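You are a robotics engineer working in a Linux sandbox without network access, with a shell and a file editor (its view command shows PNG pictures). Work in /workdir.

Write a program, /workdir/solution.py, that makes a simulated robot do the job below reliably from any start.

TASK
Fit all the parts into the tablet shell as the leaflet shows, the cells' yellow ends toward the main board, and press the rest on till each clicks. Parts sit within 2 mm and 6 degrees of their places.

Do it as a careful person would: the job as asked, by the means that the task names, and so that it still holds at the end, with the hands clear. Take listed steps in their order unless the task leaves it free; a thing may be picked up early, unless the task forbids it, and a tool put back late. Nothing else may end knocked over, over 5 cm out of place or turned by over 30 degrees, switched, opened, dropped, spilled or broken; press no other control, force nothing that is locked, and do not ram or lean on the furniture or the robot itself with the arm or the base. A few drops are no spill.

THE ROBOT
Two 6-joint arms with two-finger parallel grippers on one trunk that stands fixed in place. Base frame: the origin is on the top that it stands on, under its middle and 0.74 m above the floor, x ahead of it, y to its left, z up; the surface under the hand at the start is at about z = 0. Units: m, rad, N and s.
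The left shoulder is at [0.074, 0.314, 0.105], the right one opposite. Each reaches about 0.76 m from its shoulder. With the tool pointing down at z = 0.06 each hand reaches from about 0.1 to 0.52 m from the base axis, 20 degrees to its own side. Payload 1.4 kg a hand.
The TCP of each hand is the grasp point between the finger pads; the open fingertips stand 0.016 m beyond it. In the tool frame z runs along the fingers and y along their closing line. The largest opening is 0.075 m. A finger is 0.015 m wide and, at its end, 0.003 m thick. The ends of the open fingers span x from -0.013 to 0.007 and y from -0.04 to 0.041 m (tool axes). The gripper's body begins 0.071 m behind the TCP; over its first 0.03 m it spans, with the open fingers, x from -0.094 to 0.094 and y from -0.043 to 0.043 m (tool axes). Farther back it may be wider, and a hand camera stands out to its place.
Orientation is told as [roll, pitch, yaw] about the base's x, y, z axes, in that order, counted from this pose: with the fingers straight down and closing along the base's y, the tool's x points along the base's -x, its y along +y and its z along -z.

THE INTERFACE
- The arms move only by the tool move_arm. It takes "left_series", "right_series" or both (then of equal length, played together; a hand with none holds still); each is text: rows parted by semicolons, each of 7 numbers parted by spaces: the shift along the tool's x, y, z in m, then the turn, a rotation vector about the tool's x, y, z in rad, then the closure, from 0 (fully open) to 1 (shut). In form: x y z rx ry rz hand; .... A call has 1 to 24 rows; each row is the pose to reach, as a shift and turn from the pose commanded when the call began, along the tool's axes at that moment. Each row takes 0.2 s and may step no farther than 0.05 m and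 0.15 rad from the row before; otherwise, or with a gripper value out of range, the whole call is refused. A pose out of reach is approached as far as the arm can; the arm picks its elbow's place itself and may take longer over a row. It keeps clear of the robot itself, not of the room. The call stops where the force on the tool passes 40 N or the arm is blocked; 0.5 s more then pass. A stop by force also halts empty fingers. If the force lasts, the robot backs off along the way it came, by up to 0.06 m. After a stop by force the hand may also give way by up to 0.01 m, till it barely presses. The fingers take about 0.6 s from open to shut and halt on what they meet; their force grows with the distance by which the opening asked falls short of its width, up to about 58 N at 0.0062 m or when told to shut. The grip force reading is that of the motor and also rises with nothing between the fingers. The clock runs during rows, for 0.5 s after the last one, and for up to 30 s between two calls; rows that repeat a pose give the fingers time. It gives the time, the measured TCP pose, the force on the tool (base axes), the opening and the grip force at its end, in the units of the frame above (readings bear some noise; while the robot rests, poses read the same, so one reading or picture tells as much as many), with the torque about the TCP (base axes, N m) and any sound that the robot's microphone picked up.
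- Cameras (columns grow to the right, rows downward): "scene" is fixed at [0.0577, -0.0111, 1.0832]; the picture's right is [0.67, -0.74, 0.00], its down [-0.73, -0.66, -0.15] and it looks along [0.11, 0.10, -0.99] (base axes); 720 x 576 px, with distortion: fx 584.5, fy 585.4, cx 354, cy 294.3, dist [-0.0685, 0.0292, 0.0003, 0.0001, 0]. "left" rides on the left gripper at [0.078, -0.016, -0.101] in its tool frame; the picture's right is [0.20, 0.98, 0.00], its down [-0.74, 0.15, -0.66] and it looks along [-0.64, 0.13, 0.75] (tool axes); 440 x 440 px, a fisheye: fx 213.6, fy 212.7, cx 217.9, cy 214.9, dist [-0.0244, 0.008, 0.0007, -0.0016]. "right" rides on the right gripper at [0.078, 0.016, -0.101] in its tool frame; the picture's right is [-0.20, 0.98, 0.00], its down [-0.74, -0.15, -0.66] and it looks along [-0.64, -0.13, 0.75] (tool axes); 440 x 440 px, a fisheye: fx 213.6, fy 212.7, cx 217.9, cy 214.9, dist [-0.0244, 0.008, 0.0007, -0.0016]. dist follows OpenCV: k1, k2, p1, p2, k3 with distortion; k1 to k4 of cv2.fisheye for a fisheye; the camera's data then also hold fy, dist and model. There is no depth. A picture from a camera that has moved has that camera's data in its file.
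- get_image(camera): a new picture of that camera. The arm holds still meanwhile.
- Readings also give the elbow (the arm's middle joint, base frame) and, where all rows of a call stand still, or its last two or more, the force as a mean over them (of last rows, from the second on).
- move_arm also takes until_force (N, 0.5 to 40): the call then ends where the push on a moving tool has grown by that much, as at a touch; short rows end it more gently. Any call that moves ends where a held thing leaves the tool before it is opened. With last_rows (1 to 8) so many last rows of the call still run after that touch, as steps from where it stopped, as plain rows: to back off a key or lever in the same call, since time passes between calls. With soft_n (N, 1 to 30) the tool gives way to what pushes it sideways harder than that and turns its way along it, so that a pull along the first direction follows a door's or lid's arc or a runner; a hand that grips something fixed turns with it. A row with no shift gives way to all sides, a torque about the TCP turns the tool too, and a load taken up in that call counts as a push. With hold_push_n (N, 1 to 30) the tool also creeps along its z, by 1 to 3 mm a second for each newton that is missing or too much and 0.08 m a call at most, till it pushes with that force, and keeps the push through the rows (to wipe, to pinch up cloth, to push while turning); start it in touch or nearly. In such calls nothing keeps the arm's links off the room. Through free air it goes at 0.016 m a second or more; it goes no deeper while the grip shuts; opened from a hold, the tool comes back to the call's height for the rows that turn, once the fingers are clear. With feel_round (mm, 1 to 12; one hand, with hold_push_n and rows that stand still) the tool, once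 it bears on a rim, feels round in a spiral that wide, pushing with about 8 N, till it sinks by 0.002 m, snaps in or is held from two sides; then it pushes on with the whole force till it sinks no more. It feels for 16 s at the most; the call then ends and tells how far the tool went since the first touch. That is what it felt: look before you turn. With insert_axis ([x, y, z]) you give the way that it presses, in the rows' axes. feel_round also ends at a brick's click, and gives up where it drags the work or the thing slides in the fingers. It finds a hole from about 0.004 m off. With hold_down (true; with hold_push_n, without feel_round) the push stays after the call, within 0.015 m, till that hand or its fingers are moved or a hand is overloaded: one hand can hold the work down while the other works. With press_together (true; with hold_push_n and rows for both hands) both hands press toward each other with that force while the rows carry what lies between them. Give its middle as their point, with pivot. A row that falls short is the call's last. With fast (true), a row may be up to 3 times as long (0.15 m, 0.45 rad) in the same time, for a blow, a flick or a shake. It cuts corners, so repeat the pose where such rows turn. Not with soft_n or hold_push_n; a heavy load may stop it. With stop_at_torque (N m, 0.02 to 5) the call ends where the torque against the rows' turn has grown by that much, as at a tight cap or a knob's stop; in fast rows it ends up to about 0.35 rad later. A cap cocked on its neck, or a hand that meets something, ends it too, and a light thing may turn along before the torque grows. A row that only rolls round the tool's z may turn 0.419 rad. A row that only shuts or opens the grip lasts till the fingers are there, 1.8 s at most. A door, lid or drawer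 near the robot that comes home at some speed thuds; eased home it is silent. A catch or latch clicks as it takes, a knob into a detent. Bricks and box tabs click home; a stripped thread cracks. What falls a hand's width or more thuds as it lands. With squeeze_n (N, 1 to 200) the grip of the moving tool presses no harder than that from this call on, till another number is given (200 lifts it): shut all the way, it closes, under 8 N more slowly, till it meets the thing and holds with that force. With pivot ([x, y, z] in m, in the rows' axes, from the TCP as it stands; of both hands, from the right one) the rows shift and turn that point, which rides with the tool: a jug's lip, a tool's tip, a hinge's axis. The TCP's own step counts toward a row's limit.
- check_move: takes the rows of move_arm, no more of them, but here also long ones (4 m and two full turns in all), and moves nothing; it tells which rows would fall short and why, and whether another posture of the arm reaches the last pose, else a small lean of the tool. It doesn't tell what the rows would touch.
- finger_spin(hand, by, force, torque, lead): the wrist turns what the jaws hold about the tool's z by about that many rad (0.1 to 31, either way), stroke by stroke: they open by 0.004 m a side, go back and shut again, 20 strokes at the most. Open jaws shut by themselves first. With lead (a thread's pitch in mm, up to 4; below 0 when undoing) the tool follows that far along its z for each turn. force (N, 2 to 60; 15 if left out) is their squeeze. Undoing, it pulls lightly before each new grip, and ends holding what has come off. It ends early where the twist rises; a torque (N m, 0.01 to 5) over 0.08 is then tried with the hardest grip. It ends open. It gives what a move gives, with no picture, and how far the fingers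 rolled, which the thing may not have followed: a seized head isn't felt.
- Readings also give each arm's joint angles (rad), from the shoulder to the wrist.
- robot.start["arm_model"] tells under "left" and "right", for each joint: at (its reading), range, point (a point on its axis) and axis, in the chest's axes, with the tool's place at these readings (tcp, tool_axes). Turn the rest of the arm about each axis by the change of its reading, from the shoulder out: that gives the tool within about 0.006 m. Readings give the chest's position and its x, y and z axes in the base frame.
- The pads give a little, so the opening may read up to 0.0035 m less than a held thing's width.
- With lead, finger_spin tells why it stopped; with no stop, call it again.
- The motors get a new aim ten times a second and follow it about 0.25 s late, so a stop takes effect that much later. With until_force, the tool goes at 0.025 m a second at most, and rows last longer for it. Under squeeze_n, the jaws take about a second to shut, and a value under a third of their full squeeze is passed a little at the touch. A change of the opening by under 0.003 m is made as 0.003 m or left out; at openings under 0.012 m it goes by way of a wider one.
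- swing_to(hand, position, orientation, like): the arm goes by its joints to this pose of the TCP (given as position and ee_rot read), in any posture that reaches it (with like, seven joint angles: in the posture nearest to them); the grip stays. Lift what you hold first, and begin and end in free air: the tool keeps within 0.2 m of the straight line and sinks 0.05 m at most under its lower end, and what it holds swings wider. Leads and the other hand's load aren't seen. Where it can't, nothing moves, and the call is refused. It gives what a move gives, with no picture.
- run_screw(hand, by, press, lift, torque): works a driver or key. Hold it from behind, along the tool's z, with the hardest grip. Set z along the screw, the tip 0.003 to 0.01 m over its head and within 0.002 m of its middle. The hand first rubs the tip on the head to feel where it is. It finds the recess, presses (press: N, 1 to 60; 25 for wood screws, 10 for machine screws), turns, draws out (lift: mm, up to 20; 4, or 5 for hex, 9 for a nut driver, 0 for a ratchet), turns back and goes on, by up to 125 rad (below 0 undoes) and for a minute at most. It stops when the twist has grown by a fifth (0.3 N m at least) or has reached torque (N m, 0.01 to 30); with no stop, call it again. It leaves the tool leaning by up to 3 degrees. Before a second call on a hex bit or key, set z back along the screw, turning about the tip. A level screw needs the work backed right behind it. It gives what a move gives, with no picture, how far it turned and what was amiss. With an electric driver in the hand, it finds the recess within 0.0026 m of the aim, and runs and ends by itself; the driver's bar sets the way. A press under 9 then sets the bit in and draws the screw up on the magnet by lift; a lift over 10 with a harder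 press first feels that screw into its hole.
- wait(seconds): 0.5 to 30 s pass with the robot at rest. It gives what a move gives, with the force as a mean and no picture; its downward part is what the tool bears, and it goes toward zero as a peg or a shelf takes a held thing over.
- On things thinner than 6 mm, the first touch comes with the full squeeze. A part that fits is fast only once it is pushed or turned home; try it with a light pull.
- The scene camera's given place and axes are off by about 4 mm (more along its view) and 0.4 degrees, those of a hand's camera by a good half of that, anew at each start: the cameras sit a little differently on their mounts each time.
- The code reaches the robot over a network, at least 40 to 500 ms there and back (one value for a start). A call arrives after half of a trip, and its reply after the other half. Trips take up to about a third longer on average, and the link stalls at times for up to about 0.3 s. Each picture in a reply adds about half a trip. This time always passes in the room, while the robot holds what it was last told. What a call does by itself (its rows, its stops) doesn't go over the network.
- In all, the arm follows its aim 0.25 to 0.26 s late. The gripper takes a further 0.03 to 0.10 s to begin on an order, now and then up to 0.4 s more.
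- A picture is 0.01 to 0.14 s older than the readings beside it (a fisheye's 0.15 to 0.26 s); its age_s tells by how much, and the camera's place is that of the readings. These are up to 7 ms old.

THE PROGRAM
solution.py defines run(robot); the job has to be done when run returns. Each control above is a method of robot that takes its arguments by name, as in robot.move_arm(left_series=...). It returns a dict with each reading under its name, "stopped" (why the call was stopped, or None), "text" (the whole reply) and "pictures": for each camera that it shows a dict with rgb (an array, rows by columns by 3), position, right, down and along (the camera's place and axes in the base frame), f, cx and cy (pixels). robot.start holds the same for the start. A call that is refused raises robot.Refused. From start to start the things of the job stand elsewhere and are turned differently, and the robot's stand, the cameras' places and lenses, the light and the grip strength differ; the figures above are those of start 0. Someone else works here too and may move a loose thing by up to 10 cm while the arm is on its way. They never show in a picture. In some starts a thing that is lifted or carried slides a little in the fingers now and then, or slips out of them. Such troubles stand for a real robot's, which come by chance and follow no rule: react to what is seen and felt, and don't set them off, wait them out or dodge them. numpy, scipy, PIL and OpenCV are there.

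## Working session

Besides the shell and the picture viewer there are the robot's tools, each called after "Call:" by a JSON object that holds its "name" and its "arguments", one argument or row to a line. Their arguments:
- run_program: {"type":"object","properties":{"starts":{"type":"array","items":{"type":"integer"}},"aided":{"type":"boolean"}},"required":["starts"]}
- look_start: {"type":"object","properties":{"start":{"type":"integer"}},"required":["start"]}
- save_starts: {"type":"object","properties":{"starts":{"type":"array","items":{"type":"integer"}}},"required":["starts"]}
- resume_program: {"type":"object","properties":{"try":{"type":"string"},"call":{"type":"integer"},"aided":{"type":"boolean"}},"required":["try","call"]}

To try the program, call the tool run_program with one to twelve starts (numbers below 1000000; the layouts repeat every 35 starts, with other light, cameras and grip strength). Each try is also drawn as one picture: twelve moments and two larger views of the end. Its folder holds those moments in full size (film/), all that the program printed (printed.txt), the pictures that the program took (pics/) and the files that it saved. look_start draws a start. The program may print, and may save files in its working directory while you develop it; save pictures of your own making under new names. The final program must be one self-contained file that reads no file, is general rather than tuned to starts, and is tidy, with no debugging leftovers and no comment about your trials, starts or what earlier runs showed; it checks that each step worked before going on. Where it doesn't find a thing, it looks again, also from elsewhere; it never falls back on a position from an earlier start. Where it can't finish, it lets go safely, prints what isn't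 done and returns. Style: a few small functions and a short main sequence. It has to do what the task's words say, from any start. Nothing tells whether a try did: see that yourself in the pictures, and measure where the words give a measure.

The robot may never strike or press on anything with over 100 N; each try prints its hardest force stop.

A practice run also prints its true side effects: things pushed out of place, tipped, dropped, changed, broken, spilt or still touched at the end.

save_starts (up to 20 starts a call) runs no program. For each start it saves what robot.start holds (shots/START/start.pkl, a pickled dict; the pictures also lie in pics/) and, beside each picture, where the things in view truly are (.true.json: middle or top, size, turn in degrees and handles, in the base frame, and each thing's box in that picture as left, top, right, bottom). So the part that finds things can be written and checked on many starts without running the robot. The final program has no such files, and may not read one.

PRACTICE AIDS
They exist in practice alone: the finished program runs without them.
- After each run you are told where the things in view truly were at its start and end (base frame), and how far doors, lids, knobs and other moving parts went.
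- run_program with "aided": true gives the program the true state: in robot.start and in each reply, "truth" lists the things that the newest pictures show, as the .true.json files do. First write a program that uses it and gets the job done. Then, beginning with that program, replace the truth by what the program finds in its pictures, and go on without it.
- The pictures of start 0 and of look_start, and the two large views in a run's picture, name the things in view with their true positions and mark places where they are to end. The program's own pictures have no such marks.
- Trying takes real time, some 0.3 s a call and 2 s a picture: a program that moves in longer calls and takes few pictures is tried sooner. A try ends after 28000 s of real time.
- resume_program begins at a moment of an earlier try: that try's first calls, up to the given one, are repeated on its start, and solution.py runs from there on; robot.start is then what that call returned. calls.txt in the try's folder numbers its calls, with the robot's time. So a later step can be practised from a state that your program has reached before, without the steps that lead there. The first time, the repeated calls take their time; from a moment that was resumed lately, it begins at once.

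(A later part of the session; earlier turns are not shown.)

View /workdir/v/a.png

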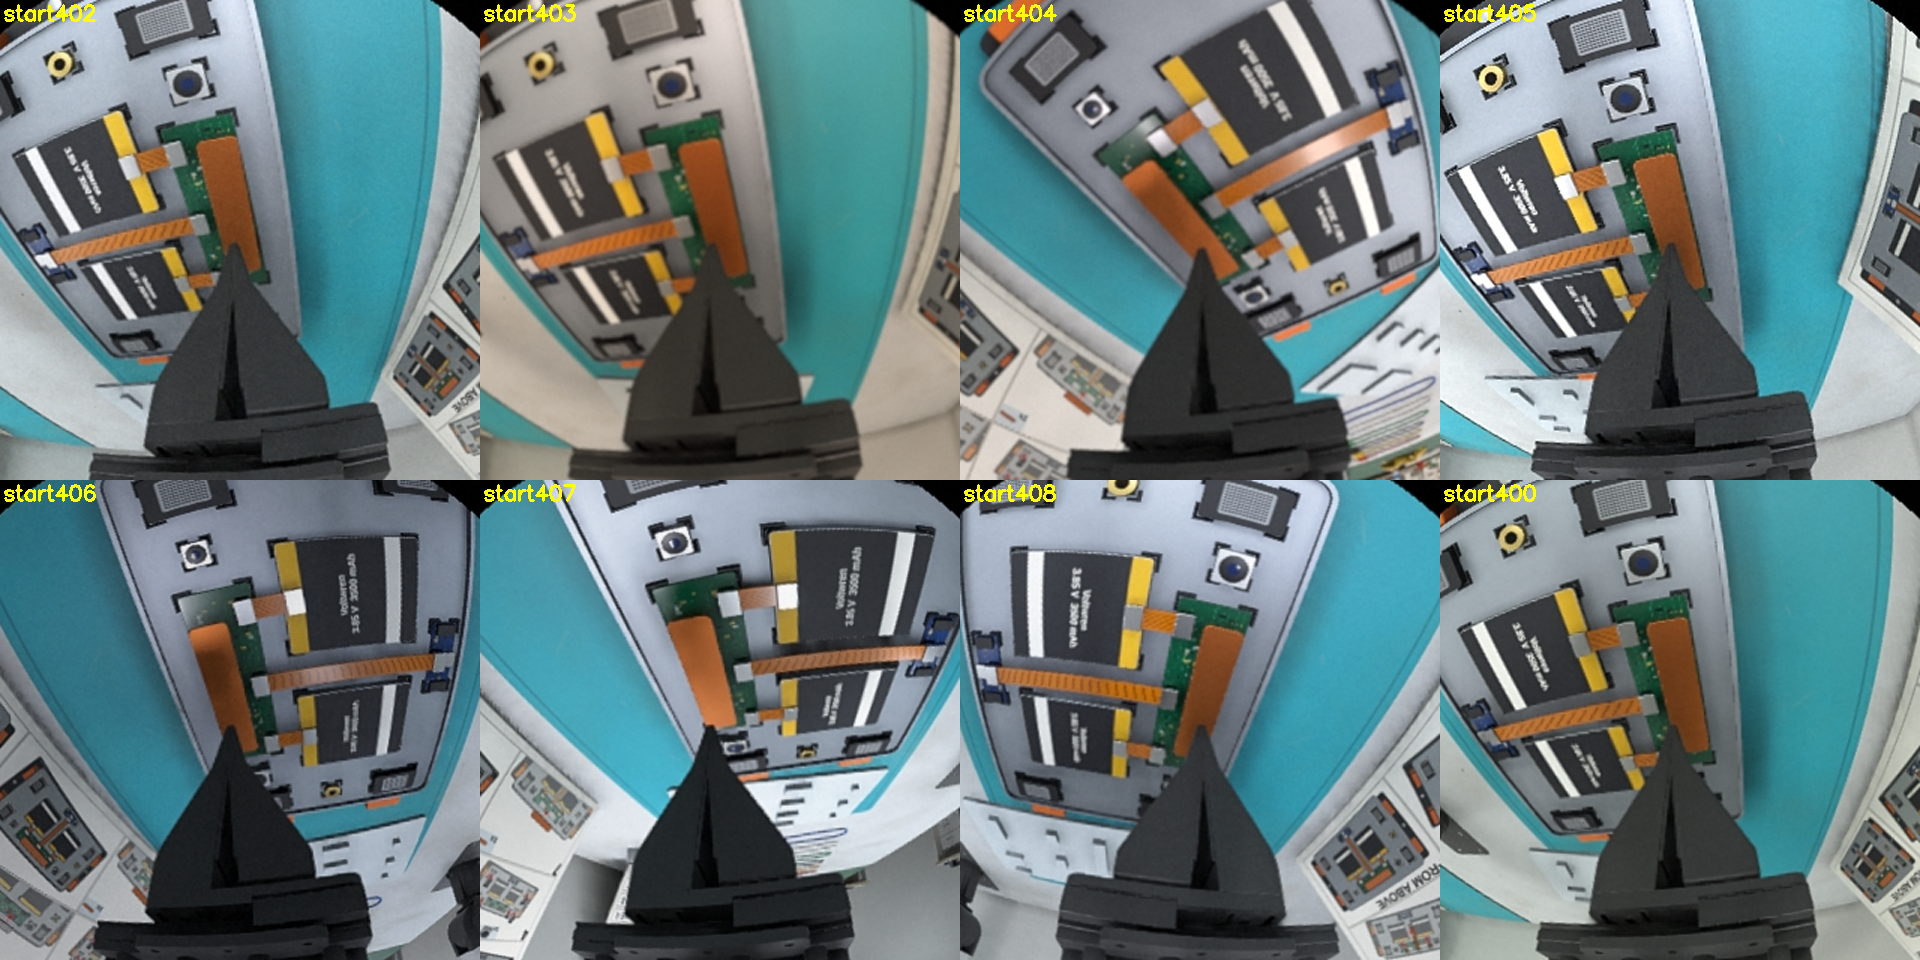

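```bash
cd /workdir && cat src/p6_bench.py
```

```text
# ---------------------------------------------------------------- what lies where

FOUND = .5
NEARBY, EVERYWHERE = .11, .7
FOOT = .036, .1
EYE, SIGHT = np.array([.078, 0, -.118]), np.array([(-.65, 0, .76), (-.76, 0, -.65)])


class Unfinished(Exception):
    pass


class Thing(Body):
    def __init__(self, world, name):
        super().__init__(world, None, np.eye(4), [0] * 6, SHAPES[name])
        self.name, self.found, self.seat = name, False, None
        self.failed, self.decoys, self.leads = [], [], []
        self.corners = np.concatenate([solid.corners for solid in self.solids])
        self.radius = norm(self.corners[:, :2], axis=1).max()
        self.faint = .15 if name in SHINY else .3
        self.basis = np.diag([1, 1, 1, 1, 1, name != 'motor'])

    def place(self):
        return self.pose()[:3, 3]

    def underside(self, share=1, count=11):
        ticks = np.linspace(-share, share, count)
        return self.corners.max(0) * list(itertools.product(ticks, ticks, [0]))


def headroom(points, things, margin=0):
    """How far each point can sink till it meets the table or one of the things."""
    room = points[..., 2].copy()
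    for thing in things:
        pose = thing.pose()
        near = norm(points[..., :2] - pose[:2, 3], axis=-1) < thing.radius + margin
        for solid in thing.solids if near.any() else []:
            normals = solid.normals @ pose[:3, :3].T
            gap = (points[near] - pose[:3, 3]) @ normals.T - solid.offsets - margin * (abs(normals[:, 2]) < .7)
            up = normals[:, 2] >= 0
            meets = gap / (normals[:, 2] + np.where(up, 1e-6, -1e-6))
            enter, leave = meets[:, up].max(1), meets[:, ~up].min(1)
            room[near] = np.minimum(room[near], np.where(enter <= leave, enter, np.inf))
    return room


class Bench:
    """The arms, the shell, the trays and the parts, and the ways to find and follow them."""

    def __init__(self, robot):
        self.robot, self.world, self.sounds = robot, World(), []
        self.arms = [Arm(robot, self.world, side, self.sounds) for side in ('left', 'right')]
        self.camera = Camera(self.world, None, camera_pose(robot.start['pictures']['scene']), [4, 4, 6, 7, 7, 7])
        self.shell, self.trays = Thing(self.world, 'shell'), [Thing(self.world, name) for name in STANDS]
        self.shell.local, self.parts = flat(.3, .1, 0, -np.pi / 2), []
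        for tray in self.trays:
            for name, x, y, yaw in STANDS[tray.name]:
                self.parts.append(Thing(self.world, name))
                if name not in STREWN:
                    self.parts[-1].put(tray, flat(x * MM, y * MM, .012, np.radians(yaw)), [.4, .4, .1, 2, 2, 10])

    def known(self, but=None):
        return [thing for thing in [self.shell, *self.trays, *self.parts] if thing.found and thing is not but]

    def around(self, view):
        """The known things that are near enough to count in a picture, and the fingers."""
        eye = view.camera.pose()[:3, 3]
        things = [thing for thing in self.known() if norm(thing.place()[:2] - eye[:2]) < thing.radius + 1.3 * eye[2]]
        return things + sum([arm.fingers for arm in self.arms if arm.camera is view.camera], [])

    def track(self, view, but):
        """Fit the known things, but some, to a picture; gives the shell or tray that fills most of it if that doesn't match."""
        things, saved, fits = self.around(view), self.world.save(), []
        wanted = [thing for thing in things if thing not in but and thing.parent not in but[1:]]
        for rough, stages in (1, STAGES[1:]), (1, STAGES), (3, STAGES[1:]):
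            sketch = fit(self.world, view, things, wanted, rough, stages)
            if sketch is None:
                return None
            fits.append((sketch.support(*wanted)[0], sketch, self.world.save()))
            self.world.restore(saved)
            if fits[-1][0] > .78:
                break
        _, sketch, fitted = max(fits, key=lambda found: found[0])
        share, points, stand = max([(*sketch.support(stand), stand) for stand in [self.shell, *self.trays]], key=lambda mark: mark[1])
        self.world.restore(fitted)  # dev
        record('track', view, sketch, stand.name, share, points)  # dev
        self.world.restore(saved)  # dev
        if share < .4 and points > 80:
            return stand
        self.world.restore(fitted)
        view.known = sketch

    def orient(self, view, part=None, steady=False):
        """Place a picture among the known things, searching for one that is not where it should be; false if it is needed and not found.

        The part in question counts among them only if it is steady."""
        doubtful = None if steady else part
        stand = self.track(view, [doubtful])
        if not stand:
            return True
        before = self.world.save()
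        if not self.find(stand, view, stand.place(), .14):
            below = norm(stand.place()[:2] - view.camera.pose()[:2, 3]) < stand.radius + .06
            needed = stand is self.shell and below or part and stand is part.parent
            return not needed and not self.track(view, [doubtful, stand])
        pose, moved = stand.seen_from(view.camera), self.world.save()
        self.world.restore(before)
        if not self.world.tie(stand, view.camera, pose, [3, 3, 3, 15, 15, 15]):
            note('   moved', stand.name)  # dev
            self.world.restore(moved)
        return not self.track(view, [doubtful])

    def match(self, view, thing, rough):
        """Fit one thing, with what it carries, to a picture.

        Tells how well it is seen, at how many points, and how much that counts where it wasn't known to lie."""
        things = self.around(view)
        things += [thing] * (thing not in things)
        wanted = [other for other in things if other is thing or other.parent is thing]
        sketch = fit(self.world, view, things, wanted, rough)
        share, points = sketch.support(*wanted) if sketch else (0, 0)
        (likeness, visible), weight = sketch.likeness(thing) if points else (0, 0), 1
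        if points and thing in self.parts:
            weight = min(1, .25 + visible) ** 2 * min(1, points / 20) * (sketch.novelty(thing, view.known) if view.known else 1)
        elif points:
            weight = min(1, points / 250)
        record('match', view, sketch, thing.name, share, points, likeness, weight, *thing.place()[:2] * 1e3)  # dev
        return share * likeness, points, weight

    def bareness(self, view, part):
        """How far the known things under a part show in a picture all the same."""
        others = [thing for thing in self.around(view) if thing is not part]
        sketch = Sketch(view, others)
        if not sketch.trace(others):
            return 0
        sketch.compare(2, .25)
        sketch.pull(np.zeros(len(sketch.points)), .5)
        view.known = sketch
        return sketch.bareness(part)

    def look(self, arm, part, slack=None, steady=False, blind=False):
        """Follow the hand and a part in a new picture; tells how well the part is seen, below 0 if nothing fits.

        A part that matches clearly better within the slack around its place is taken to have moved;
        one whose place shows bare is lost.
        A blind look follows the hand alone."""
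        view = arm.view()
        if not self.orient(view, part, steady):
            arm.rest()
            return -1
        if blind:
            return 0
        before = self.world.save()
        score, points, _ = self.match(view, part, 0)
        best, bar = self.world.save(), score + 2 / np.sqrt(points + 40)
        for _ in range(2):
            if slack and bar < .85:
                self.world.restore(before)
                part.loosen(slack)
                other = self.match(view, part, 2)[0]
                if other > bar:
                    note('   shifted', twist(inv(before[1][self.world.bodies.index(part)]['local']) @ part.local) * 1e3)  # dev
                    score, bar, best = other, other, self.world.save()
        if slack and score < .8 and part.parent is not arm.tool:
            self.world.restore(best)
            if self.bareness(view, part) > max(.7, score + .2):
                note('   bare', score)  # dev
                self.world.restore(before)
                part.found = False
                return self.find(part, view, part.place(), .04)
            self.world.restore(before)
            other = score < .7 and self.find(part, view, part.place(), .04, max(FOUND, bar))
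            if other:
                return other
        self.world.restore(best)
        return score

    def lay(self, thing, pose, eye):
        """Suppose a thing at a level pose, slid along the line of sight till it rests on what is known."""
        thing.found = True
        if thing not in self.parts:
            thing.put(None, pose, [15, 15, .5, 3, 3, 80])
            for part in self.parts:
                part.found |= part.parent is thing
            return
        guess = pose[:3, 3].copy()
        for _ in range(2):
            height = np.percentile(self.ground(thing, pose, .8)[1], 70)
            pose = frame(guess + (eye - guess) * (height - guess[2]) / (eye[2] - guess[2]), pose[:3, :3])
        thing.put(None, pose, [6, 6, 3, 90, 90, 100])

    def ground(self, part, pose, share):
        """Points on that share of a part's underside, and the height of what is known to lie below them."""
        footprint = part.underside(share)
        points = apply(pose, footprint)
        return footprint, points[:, 2] - headroom(points, self.known(part))

    def settle(self, part):
        """Suppose a part tilted as it would come to rest on what is under it."""
        x, y, _ = part.place()
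        level = flat(x, y, 0, heading(part.pose()))
        footprint, height = self.ground(part, level, 1)
        plane = optimize.linprog([1, 0, 0], -np.c_[np.ones(len(height)), footprint[:, :2]], -height, bounds=(None, None)).x
        pitch, roll = np.arcsin(np.clip(plane[1:], -.7, .7))
        part.put(None, level @ frame((0, 0, plane[0]), (roll, -pitch, 0)), [3, 3, 1.5, 50, 50, 60])

    def allowed(self, thing, place):
        """False for places off the table, on an arm's foot or the leaflet, or taken by a like part."""
        if not self.shell.found:
            return .1 < place[0] < .5
        if any((abs(place[:2] - arm.links.base[:2]) < FOOT).all() for arm in self.arms):
            return False
        x, y, _ = apply(inv(self.shell.pose()), place)
        twins = [other for other in self.known(thing) if other.name == thing.name]
        left, far = (-.58, .17 if -.24 < x < .31 else .3) if thing.name in (*STREWN, *STANDS) else (-.42, .15)
        return (-.36 < y < far and left < x < .52
                and all(norm(twin.place()[:2] - place[:2]) > .8 * twin.corners.max(0)[:2].min() for twin in twins))

    def find(self, thing, view, centre, reach, bar=FOUND):
        """Search a picture for a thing within reach of a place; tells how well it is seen, 0 if not above the bar."""
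        eye, saved, best = view.camera.pose()[:3, 3], self.world.save(), (bar, None)
        if thing in self.parts:
            pitch, span = max(eye[2] / view.focal, thing.radius / 18), np.pi / SYMMETRY.get(thing.name, 2)
            guesses = search(view, thing.solids, centre, reach, pitch, .012, heading(thing.pose()) + np.array([-span, span]))
        else:
            load = [solid.moved(part.local) for part in self.parts if part.parent is thing for solid in part.solids]
            pitch = .007 if thing is self.shell else .004
            guesses = search(view, thing.solids + load, centre, reach, pitch, 0, (-2.5, -.6))
        guesses = [pose for _, pose in guesses if abs(pose[:2, 3] - centre[:2]).max() < reach + .01 and self.allowed(thing, pose[:3, 3])]
        for pose in guesses[:6] if thing in self.parts else guesses[:2] * 3:
            self.lay(thing, pose, eye)
            score, _, weight = self.match(view, thing, 2)
            if score > FOUND and weight > .2:
                thing.leads.append(thing.place())
            score *= weight * .75 ** sum(norm(decoy - thing.place()) < thing.radius for decoy in thing.decoys)
            if score > best[0]:
                best = score, self.world.save()
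            self.world.restore(saved)
        if best[1] and thing in self.parts:
            self.world.restore(best[1])
            self.settle(thing)
            score, _, weight = self.match(view, thing, 1)
            if score * weight > .95 * best[0]:
                best = score * weight, self.world.save()
                note('   settled', thing.pose()[2, :2] * 1e3)  # dev
        if best[1]:
            self.world.restore(best[1])
            note('found', thing.name, 'score %.2f' % best[0], thing.place() * 1e3, np.degrees(heading(thing.pose())))  # dev
        return best[0] if best[1] else 0

    def use(self, arm):
        self.arms[1 - self.arms.index(arm)].park(True)
        arm.park(False)
        return arm

    def overlook(self, spots, weights, sharp):
        """A picture that shows much of these spots, best from within a distance, and how well it shows each."""
        places = RANDOM.normal(RANDOM.choice(spots, 800, p=weights / weights.sum()), .06)
        poses = np.array([flat(x if self.shell.found else min(x, .33), y, z, yaw) @ frame(turn=(0, lean, 0)) @ DOWN for (x, y, _), z, yaw, lean
                          in zip(places, *RANDOM.uniform((.06, -2.5, -.4), (.15, 2.5, 0), (800, 3)).T)])
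        sights = (spots - poses[:, None, :3, 3]) @ poses[:, :3, :3] - EYE
        ahead, down = np.moveaxis(unit(sights) @ SIGHT.T, -1, 0)
        shown = (ahead > .68) * (down < -.22) * np.minimum(1, sharp / norm(sights, axis=-1)) ** 4
        arm, k = choose(self, poses, -3 * np.log(shown @ weights + 1e-9), 2.5)
        if arm is None:
            return self.scene(), 0
        arm.opening = OPEN
        arm.travel(poses[k])
        return arm.view(), shown[k]

    def scene(self):
        return View(self.robot.get_image(camera='scene')['pictures']['scene'], self.camera)

    def seek(self, things, place, reach):
        """Look around a place, ever farther and from other sides, till all these things are found.

        A good match that was too much hidden to count is followed up from close by."""
        grid = itertools.product(np.arange(0, .56, .025), np.arange(-.9, .7, .025), [.01])
        spots = np.array([spot for spot in grid if self.allowed(things[0], spot)])
        unseen, size, distance = 1, min(thing.radius for thing in things), norm(spots - place, axis=1)
        followed = []
        for thing in things:
            thing.leads.clear()
        for k in range(35):
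            weights = unseen * ((distance < reach + .03) / (1 + (distance / reach) ** 2) ** 3 + 1e-12)
            leads = [lead for thing in things if not thing.found for lead in thing.leads
                     if self.allowed(thing, lead) and all(norm(lead - other) > .015 for other in followed)]
            if leads and k % 3:
                followed.append(leads[-1])
                note('   lead', leads[-1] * 1e3)  # dev
                view, shown = self.overlook(np.array(leads[-1:]), np.ones(1), .17)[0], 0
            else:
                view, shown = (self.scene(), 0) if k % 6 == 0 and size > .04 else self.overlook(spots, weights, .17 + 3 * size)
            eye, unseen = view.camera.pose()[:3, 3], unseen * (1 - .85 * shown)
            area = min((place, reach), (eye, 1.3 * eye[2]), key=lambda area: area[1])
            for thing in things if self.orient(view) else []:
                if not thing.found:
                    self.find(thing, view, *area, np.clip(FOUND + .05 - k / 100, .35, FOUND))
            if all(thing.found for thing in things):
                return
            reach = min(1.15 * reach, EVERYWHERE if size > .04 else 1.4 * NEARBY)
        raise Unfinished(f'the {next(thing.name for thing in things if not thing.found)} is not found')

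    def survey(self):
        for arm in self.arms:
            arm.sync()
            fit(self.world, arm.view(), arm.fingers, arm.fingers)
        self.seek([self.shell], np.array([.28, -.15, 0]), .4)
        self.orient(self.scene())
        note('scene', self.shell.place() * 1e3, np.degrees(heading(self.shell.pose())))  # dev
        self.seek(self.trays + [part for part in self.parts if not part.parent], self.shell.place(), EVERYWHERE)
```

```bash
cd /workdir && cat src/p4_vision.py src/p3_belief.py
```

```text
# ---------------------------------------------------------------- fitting shapes to a picture

TAPS = np.arange(-4., 5)
SPOTS = (np.arange(-19, 19) + .5) / 3
BLUR = np.exp(-.5 * ((TAPS[:, None] - SPOTS) / .9) ** 2).astype(np.float32)
BLUR /= BLUR.sum(1, keepdims=True)
RIDGE = (BLUR[:, 1:] + BLUR[:, :-1]) / 2
BEND = np.diff(BLUR)
CROSS = np.array([(-1, 0, 0), (0, -1, 0), (0, 0, 0), (0, 1, 0), (1, 0, 0)])
STAGES = [(6, .5, (2.5, 2, 1.5, 1.2, 1, .7, .7)), (3, .25, (1, .7, .7, .5, .5)), (2, .25, (.5, .4, .4, .4))]
TRUST, SOFT, CAP, GLARE = .3, 2., 100, 205
ANY = (120, 0, 0, 70)
RANDOM = np.random.default_rng(0)


def directions(image):
    """Per pixel, the doubled angle of the edge there as a vector, at most 1 long."""
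    soft = cv2.GaussianBlur(image, (0, 0), .7)
    gx, gy = cv2.Sobel(soft, -1, 1, 0) / 8, cv2.Sobel(soft, -1, 0, 1) / 8
    weight = 1 / ((gx * gx + gy * gy).sum(2) + 25)
    return np.dstack([(gx * gx - gy * gy).sum(2) * weight, 2 * (gx * gy).sum(2) * weight])


class View:
    """A picture in brightness and two colour differences, with its lens."""

    def __init__(self, picture, camera):
        self.picture, self.camera, self.focal, self.known = picture, camera, picture['f'], None
        rgb = picture['rgb'].astype(np.float32)
        self.free = np.zeros(rgb.shape[:2], np.uint8)
        self.free[2:-2, 2:-2] = 1
        if picture['model'] == 'fisheye':
            v, u = np.indices(self.free.shape)
            gripper = (v > 290) & (abs(u - picture['cx']) < 135)
            self.free[gripper | (np.hypot(u - picture['cx'], v - picture['cy']) > 219)] = 0
        if camera.gain is None:
            light = rgb[self.free > 0]
            low, high = np.percentile(light.min(1), (60, 90))
            camera.gain = np.median(light[(low <= light.min(1)) & (light.min(1) <= high)], 0) / 182
        self.ycc = (rgb / camera.gain @ YCC.T).astype(np.float32)
        self.lines = directions(self.ycc * np.float32([1, 1.5, 1.5])) * self.free[..., None]

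    def project(self, points):
        lens, (x, y, z) = self.picture, np.moveaxis(points, -1, 0)
        d = lens['dist']
        if lens['model'] == 'fisheye':
            r = np.hypot(x, y) + 1e-12
            angle = np.minimum(np.arctan2(r, z), 1.7)
            q = angle * angle
            k = angle * (1 + q * (d[0] + q * (d[1] + q * (d[2] + q * d[3])))) / r
            u, v = x * k, y * k
        else:
            x, y = x / np.maximum(z, MM), y / np.maximum(z, MM)
            q = np.minimum(x * x + y * y, 1.2)
            k = 1 + q * (d[0] + q * (d[1] + q * d[4]))
            u = x * k + 2 * d[2] * x * y + d[3] * (q + 2 * x * x)
            v = y * k + 2 * d[3] * x * y + d[2] * (q + 2 * y * y)
        return np.stack([lens['f'] * u + lens['cx'], lens['fy'] * v + lens['cy']], -1).astype(np.float32)

    def sample(self, image, points, how=cv2.INTER_LINEAR):
        return cv2.remap(image, self.project(points), None, how)


class Sketch:
    """Solids as a camera sees them."""

    def __init__(self, view, bodies):
        self.view, self.bodies = view, bodies
        back = inv(view.camera.pose())
        self.poses = [back @ body.pose() for body in bodies]
        self.solids = [(b, solid) for b, body in enumerate(bodies) for solid in body.solids]
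        self.paints = np.concatenate([[ANY]] + [solid.paint for _, solid in self.solids]).astype(np.float32)
        self.solid_of = np.concatenate([[-1]] + [[k] * len(s.paint) for k, (_, s) in enumerate(self.solids)])
        self.body_of = np.array([b for b, _ in self.solids] + [-1])[self.solid_of]
        self.cones = []
        for b, solid in self.solids:
            corners = unit(apply(self.poses[b], solid.corners))
            axis = unit(corners.sum(0))
            self.cones.append((axis, np.arccos(min(1, (corners @ axis).min()))))

    def cast(self, rays, slack):
        """Face and depth that each ray meets; rays come in bundles slack px wide."""
        middle, rays, first = unit(rays[:, rays.shape[1] // 2]), rays.astype(np.float32), 1
        depth, face = np.full(rays.shape[:2], np.inf, np.float32), np.zeros(rays.shape[:2], int)
        for (b, solid), (axis, cone) in zip(self.solids, self.cones):
            near = np.flatnonzero(middle @ axis > np.cos(min(3, cone + slack / self.view.focal)))
            normals = solid.normals @ self.poses[b][:3, :3].T
            offsets = (solid.offsets + normals @ self.poses[b][:3, 3]).astype(np.float32)[:, None, None]
            front = offsets[:, 0, 0] < 0
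            if len(near) and front.any():
                along = np.tensordot(normals.astype(np.float32), rays[near], (1, 2))
                enter = offsets[front] / np.minimum(along[front], -1e-9)
                leave = (offsets[~front] / np.maximum(along[~front], 1e-9)).min(0)
                hit = enter.max(0)
                i, j = np.nonzero((hit < leave) & (hit < depth[near]))
                depth[near[i], j] = hit[i, j]
                face[near[i], j] = first + solid.face[front][enter[:, i, j].argmax(0)]
            first += len(solid.paint)
        return face, depth

    def trace(self, wanted):
        """Spread points over the wanted bodies' visible edges; false if there are none."""
        view = self.view
        lines = [apply(self.poses[b], s.edges[:None if self.bodies[b] in wanted else 0]) for b, s in self.solids]
        solid = np.repeat(np.arange(len(lines)), [len(line) for line in lines])
        lines = np.concatenate(lines)
        span = norm(unit(lines[:, 0]) - unit(lines[:, 1]), axis=1) * view.focal
        count = np.where(span < 1.5, 0, np.maximum(1, np.round(span / np.clip(span / 8, 3, 8)))).astype(int)
        i = np.repeat(np.arange(len(lines)), count)
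        share = (np.arange(len(i)) - np.repeat(np.cumsum(count) - count, count) + .5) / count[i]
        run = lines[i, 1] - lines[i, 0]
        self.points = lines[i, 0] + run * share[:, None]
        self.across, self.length, solid = unit(np.cross(self.points, run)), span[i] / count[i], solid[i]
        if len(solid):
            keep = view.sample(view.free, self.rays(TAPS[[0, -1]]), cv2.INTER_NEAREST).all(1)
            self.points, self.across, self.length, solid = (a[keep] for a in (self.points, self.across, self.length, solid))
        if len(solid):
            face, depth = self.cast(self.rays(np.array([-.1, .1])), 2)
            own = (self.solid_of[face] == solid[:, None]) & (abs(depth.T - norm(self.points, axis=1)).T < 2 * MM)
            keep = (face[:, 0] != face[:, 1]) & own.any(1)
            self.points, self.across, self.length, solid = (a[keep] for a in (self.points, self.across, self.length, solid))
        self.owner = np.array([b for b, _ in self.solids])[solid]
        self.used, self.which = np.unique(self.owner, return_inverse=True)
        return len(solid) > 0

    def rays(self, pixels):
        return unit(self.points)[:, None] + self.across[:, None] * pixels[:, None] / self.view.focal

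    def motions(self, world):
        """How the state moves each traced body, in the camera's axes."""
        return np.concatenate([adjoint(self.poses[b]) @ world.jacobian(self.bodies[b], self.view.camera)
                               for b in self.used])

    def slopes(self, way):
        """How those motions move each point the given way in the picture (px)."""
        rows = np.zeros((len(way), len(self.used), 6))
        scale = self.view.focal / norm(self.points, axis=1)[:, None]
        rows[np.arange(len(way)), self.which] = np.c_[way, np.cross(self.points, way)] * scale
        return rows.reshape(len(way), -1)

    def expect(self):
        """Mean colours across each edge point, and the weights of brightness and of hue."""
        face, depth = self.cast(self.rays(SPOTS), 8)
        paint = self.paints[face]
        mean = BLUR @ paint[..., :3]
        faces = BLUR @ ((face[:, :, None] == face[:, None]) * paint[..., 3:] ** 2) @ BLUR.T
        self.contrast = mean.var(1).sum(-1) + np.trace(faces, 0, 1, 2) / len(TAPS) - faces.mean((1, 2))
        front = self.body_of[np.where(depth[:, 1:] < depth[:, :-1], face[:, 1:], face[:, :-1])]
        jump = (face[:, 1:] != face[:, :-1]) * (abs(np.diff(paint[..., 0])) + paint[:, 1:, 3] + paint[:, :-1, 3])
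        faces += (RIDGE * (jump * np.where(front != self.owner[:, None], 2, .1))[:, None] ** 2) @ RIDGE.T
        faces += (BEND * (SOFT * jump[:, None]) ** 2) @ BEND.T
        shade, grain = np.exp(-.5 * ((TAPS[:, None] - TAPS) / 4) ** 2), 6 * np.eye(len(TAPS))
        level, hue = mean[..., :1], mean[..., 1:]
        bright = faces + .04 * level @ level.transpose(0, 2, 1) + .01 * level.mean(1)[:, None] ** 2 * shade + grain
        tint = .1 * faces + .05 * hue @ hue.transpose(0, 2, 1) + 9 * shade + grain
        return mean, inv(bright).astype(np.float32), inv(tint).astype(np.float32)

    def compare(self, reach, step):
        """Likelihood of each edge point lying at each shift across its edge."""
        view, (mean, bright, tint) = self.view, self.expect()
        rays = self.rays(np.arange(TAPS[0] - reach, TAPS[-1] + reach + 1e-6, step))
        along = np.cross(unit(self.points), self.across)[:, None] / view.focal
        seen = sum(view.sample(view.ycc, rays + side * along, cv2.INTER_CUBIC) for side in (-.8, .8)) / 2
        self.shifts = np.arange(-reach, reach + 1e-6, step)
        seen = seen[:, np.arange(len(self.shifts))[:, None] + np.round((TAPS - TAPS[0]) / step).astype(int)]
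        miss = seen - mean[:, None]
        cost = sum(((miss[..., c] @ w) * miss[..., c]).sum(-1) for c, w in enumerate((bright, tint, tint)))
        contrast = np.minimum(seen.var(2).sum(-1), np.minimum(self.contrast / 4, CAP)[:, None])
        self.like = ((contrast + 20) / (cost + 12)) ** 6
        self.like /= self.like.max(1, keepdims=True)
        self.colours = seen[:, len(self.shifts) // 2].mean(1), mean.mean(1)

    def pull(self, shift, sigma):
        """Slope and curvature of each point's blurred log-likelihood, outliers discounted."""
        miss = (self.shifts - shift[:, None]) / sigma
        mass = self.like * np.exp(-.5 * miss * miss)
        total = mass.sum(1) + 1e-9
        inlier = total / (total + .2 * sigma / (self.shifts[1] - self.shifts[0]) * self.like.mean(1))
        mean = (mass * miss).sum(1) / total
        self.good = inlier * np.clip(1 - (mass * miss * miss).sum(1) / total + mean * mean, .1, 1)
        return inlier * mean / sigma, self.good / sigma ** 2

    def support(self, *bodies):
        """Share of the bodies' edge points that lie on a matching edge, and their number."""
        own = np.isin(self.owner, [b for b, body in enumerate(self.bodies) if body in bodies])
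        return (self.good[own] > .3).sum() / (own.sum() + 1), own.sum()

    def under(self, body):
        """For each edge point, whether a body would hide it and the pixel on either side."""
        depth = Sketch(self.view, [body]).cast(self.rays(np.array([-1., 0, 1])), 3)[1]
        return depth < norm(self.points, axis=1)[:, None] + 5 * MM

    def probe(self, body):
        """At points all over a body's place: the faces there, which are in the picture, which have their colour, and how much of their hue."""
        view, ticks = self.view, np.linspace(.05, .95, 20)
        grid = body.corners.min(0) + np.ptp(body.corners, axis=0) * [(x, y, .8) for x in ticks for y in ticks]
        rays = unit(apply(inv(view.camera.pose()) @ body.pose(), grid))[:, None] + CROSS / view.focal
        face, seen = self.cast(rays, 3)[0], view.sample(view.ycc, rays)[:, 2]
        paint, blend = self.paints[face].mean(1), self.paints[face].std(1)
        tint = np.clip(seen[:, :1] / paint[:, :1], .4, 1.5) * paint[:, 1:3]
        alike = norm(seen[:, 1:] - tint, axis=1) - norm(blend[:, 1:3], axis=1) < 10 + .4 * norm(tint, axis=1)
        alike &= abs(seen[:, 0] - paint[:, 0]) < 10 + 1.8 * paint[:, 3] + .3 * paint[:, 0] + blend[:, 0]
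        hues = (np.array([seen[:, 1:], tint]) * paint[:, 1:3]).sum(2)
        return face, view.sample(view.free, rays, cv2.INTER_NEAREST).all(1), alike | (seen[:, 0] > GLARE), hues

    def likeness(self, body):
        """How much of the body's visible surface, and of its worst large patch, has its colours; and how much is visible."""
        face, inside, alike, hues = self.probe(body)
        own = self.body_of[face] == self.bodies.index(body)
        shown = own.all(1) & inside
        if shown.sum() < 20:
            return 0, 0
        count, (seen, expected) = np.bincount(face[shown, 2]), hues[:, shown].mean(1) + 25
        worst = min((np.bincount(face[shown, 2], alike[shown]) / np.maximum(count, 1))[count >= 16], default=1)
        return alike[shown].mean() * min(1, .2 + 2 * worst) * np.clip(2 * seen / expected, 0, 1), own[:, 2].mean() * inside.mean()

    def plainness(self, body):
        """1 if the faces under a body, which this sketch lacks, show their own colours; 0 if many don't."""
        face, inside, alike, _ = self.probe(body)
        return np.clip(1.4 - 2.5 * (face.all(1) & inside & ~alike).mean(), 0, 1)

    def bareness(self, body):
        """How far the edges and faces under a body show as if it weren't there."""
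        hidden = self.under(body).all(1)
        return (self.good[hidden] > .3).sum() / (hidden.sum() + 2) * self.plainness(body)

    def novelty(self, body, known):
        """How little of a body's match another sketch, which lacks it, explains as well."""
        shared = known.length @ (known.under(body).any(1) & (known.good > .3)) / (self.length @ (self.good > .3) + 1)
        return max(0, 1 - shared * known.plainness(body)) * np.clip((.95 - known.bareness(body)) / .3, 0, 1)


def rough_fit(world, sketch, state, tries=1200):
    """Draw poses from their uncertainty and close in on those whose edges run along the picture's."""
    view, motions, sight = sketch.view, sketch.motions(world), unit(sketch.points)
    along, pixels = np.cross(sight, sketch.across), view.project(sight)
    value, vector = np.linalg.eigh(motions @ world.cov @ motions.T)
    vector, size = vector[:, value > 1e-10], np.sqrt(value[value > 1e-10])
    steps = [view.project(sight + way / view.focal) - pixels for way in (sketch.across, along)]
    flow = sum(step[:, :, None] * (sketch.slopes(way) @ (vector * size))[:, None]
               for step, way in zip(steps, (sketch.across, along))).reshape(2 * len(sight), -1)
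    angle = 2 * np.arctan2(steps[1][:, 1], steps[1][:, 0])
    want = -np.c_[np.cos(angle), np.sin(angle)].astype(np.float32)
    now = vector.T @ motions @ state / size
    mean, cov, best = now, np.eye(len(now)), now[None]
    for _ in range(8):
        spread = np.sqrt((flow @ cov * flow).sum() / len(flow))
        if spread < 1:
            break
        draws = np.r_[best[:1], RANDOM.multivariate_normal(mean, cov, tries, method='eigh')]
        spots = ((draws - now) @ flow.T).reshape(len(draws), -1, 2).astype(np.float32) + pixels
        lines = cv2.GaussianBlur(view.lines, (0, 0), np.clip(spread / 4, 1, 5))
        score = np.einsum('hij,ij->h', cv2.remap(lines, spots, None, cv2.INTER_NEAREST), want)
        best = draws[np.argsort(-score)[:tries // 50]]
        mean, cov = best.mean(0), .15 * cov + 1.2 * np.atleast_2d(np.cov(best.T))
    return world.cov @ motions.T @ (vector / size) @ best[:5].mean(0)


def fit(world, view, bodies, wanted, rough=1, stages=STAGES):
    """Update the belief so that the wanted bodies' edges match the picture; the other bodies only hide them."""
    state = np.zeros(len(world.cov))
    for stage in [None] * rough + stages:
        sketch = Sketch(view, bodies)
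        if not (wanted and sketch.trace(wanted)):
            world.shift(-state)
            return None
        if stage is None:
            new = rough_fit(world, sketch, state)
        else:
            sketch.compare(*stage[:2])
            motions, slopes = sketch.motions(world), sketch.slopes(sketch.across)
            gain, now, shift = world.cov @ motions.T, motions @ state, np.zeros(len(slopes))
            prior = motions @ gain
            for sigma in stage[2]:
                slope, weight = sketch.pull(shift, sigma)
                info = TRUST * (slopes.T * weight) @ slopes
                solve = inv(np.eye(len(prior)) + info @ prior)
                answer = solve @ (TRUST * slopes.T @ (slope + weight * shift) + info @ now)
                shift = slopes @ (prior @ answer - now)
            new = gain @ answer
        world.shift(new - state)
        state = new
    world.cov -= gain @ solve @ info @ gain.T
    world.cov = (world.cov + world.cov.T) / 2
    sketch.shift = shift
    return sketch


# ---------------------------------------------------------------- belief

class World:
    """One Kalman filter over the poses of all bodies, each told relative to its parent."""

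    def __init__(self):
        self.bodies, self.cov = [], np.zeros((0, 0))

    def jacobian(self, body, reference=None):
        """How the state moves a body, in its own axes, relative to another."""
        matrix, back = np.zeros((6, len(self.cov))), inv(body.pose())
        for sign, end in ((1, body), (-1, reference)):
            for link in end.chain() if end else []:
                matrix[:, link.slot] += sign * adjoint(back @ link.pose()) @ link.basis
        return matrix

    def shift(self, change):
        for body in self.bodies:
            if change[body.slot].any():
                body.nudge(change[body.slot])

    def tie(self, body, reference, pose, spread):
        """Take in that a body has this pose relative to another; false if that is not believable."""
        slopes, miss = self.jacobian(body, reference), twist(inv(body.seen_from(reference)) @ pose)
        weight = inv(slopes @ self.cov @ slopes.T + np.diag(np.square(spread)) * MM ** 2)
        if miss @ weight @ miss > 40:
            return False
        gain = self.cov @ slopes.T @ weight
        self.shift(gain @ miss)
        self.cov = self.cov - gain @ slopes @ self.cov
        return True

    def save(self):
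        return self.cov.copy(), [dict(vars(body)) for body in self.bodies]

    def restore(self, saved):
        self.cov = saved[0].copy()
        for body, fields in zip(self.bodies, saved[1]):
            vars(body).update(fields)


class Body:
    basis = np.eye(6)

    def __init__(self, world, parent, local, spread, solids=()):
        self.world, self.solids = world, solids
        self.slot = slice(len(world.cov), len(world.cov) + 6)
        world.cov = np.pad(world.cov, (0, 6))
        world.bodies.append(self)
        self.put(parent, local, spread)

    def put(self, parent, local, spread):
        """Forget what was known; spread is along and about the body's axes (mm, mrad)."""
        self.parent, self.local = parent, local
        self.world.cov[self.slot] = self.world.cov[:, self.slot] = 0
        self.loosen(spread)

    def loosen(self, spread):
        self.world.cov[self.slot, self.slot] += np.diag(np.square(spread)) * MM ** 2

    def nudge(self, step):
        self.local = self.local @ untwist(step)

    def pose(self):
        return self.parent.pose() @ self.local if self.parent else self.local

    def seen_from(self, other):
        return inv(other.pose()) @ self.pose()

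    def chain(self):
        return (self.parent.chain() if self.parent else []) + [self]


class Camera(Body):
    gain = None
```

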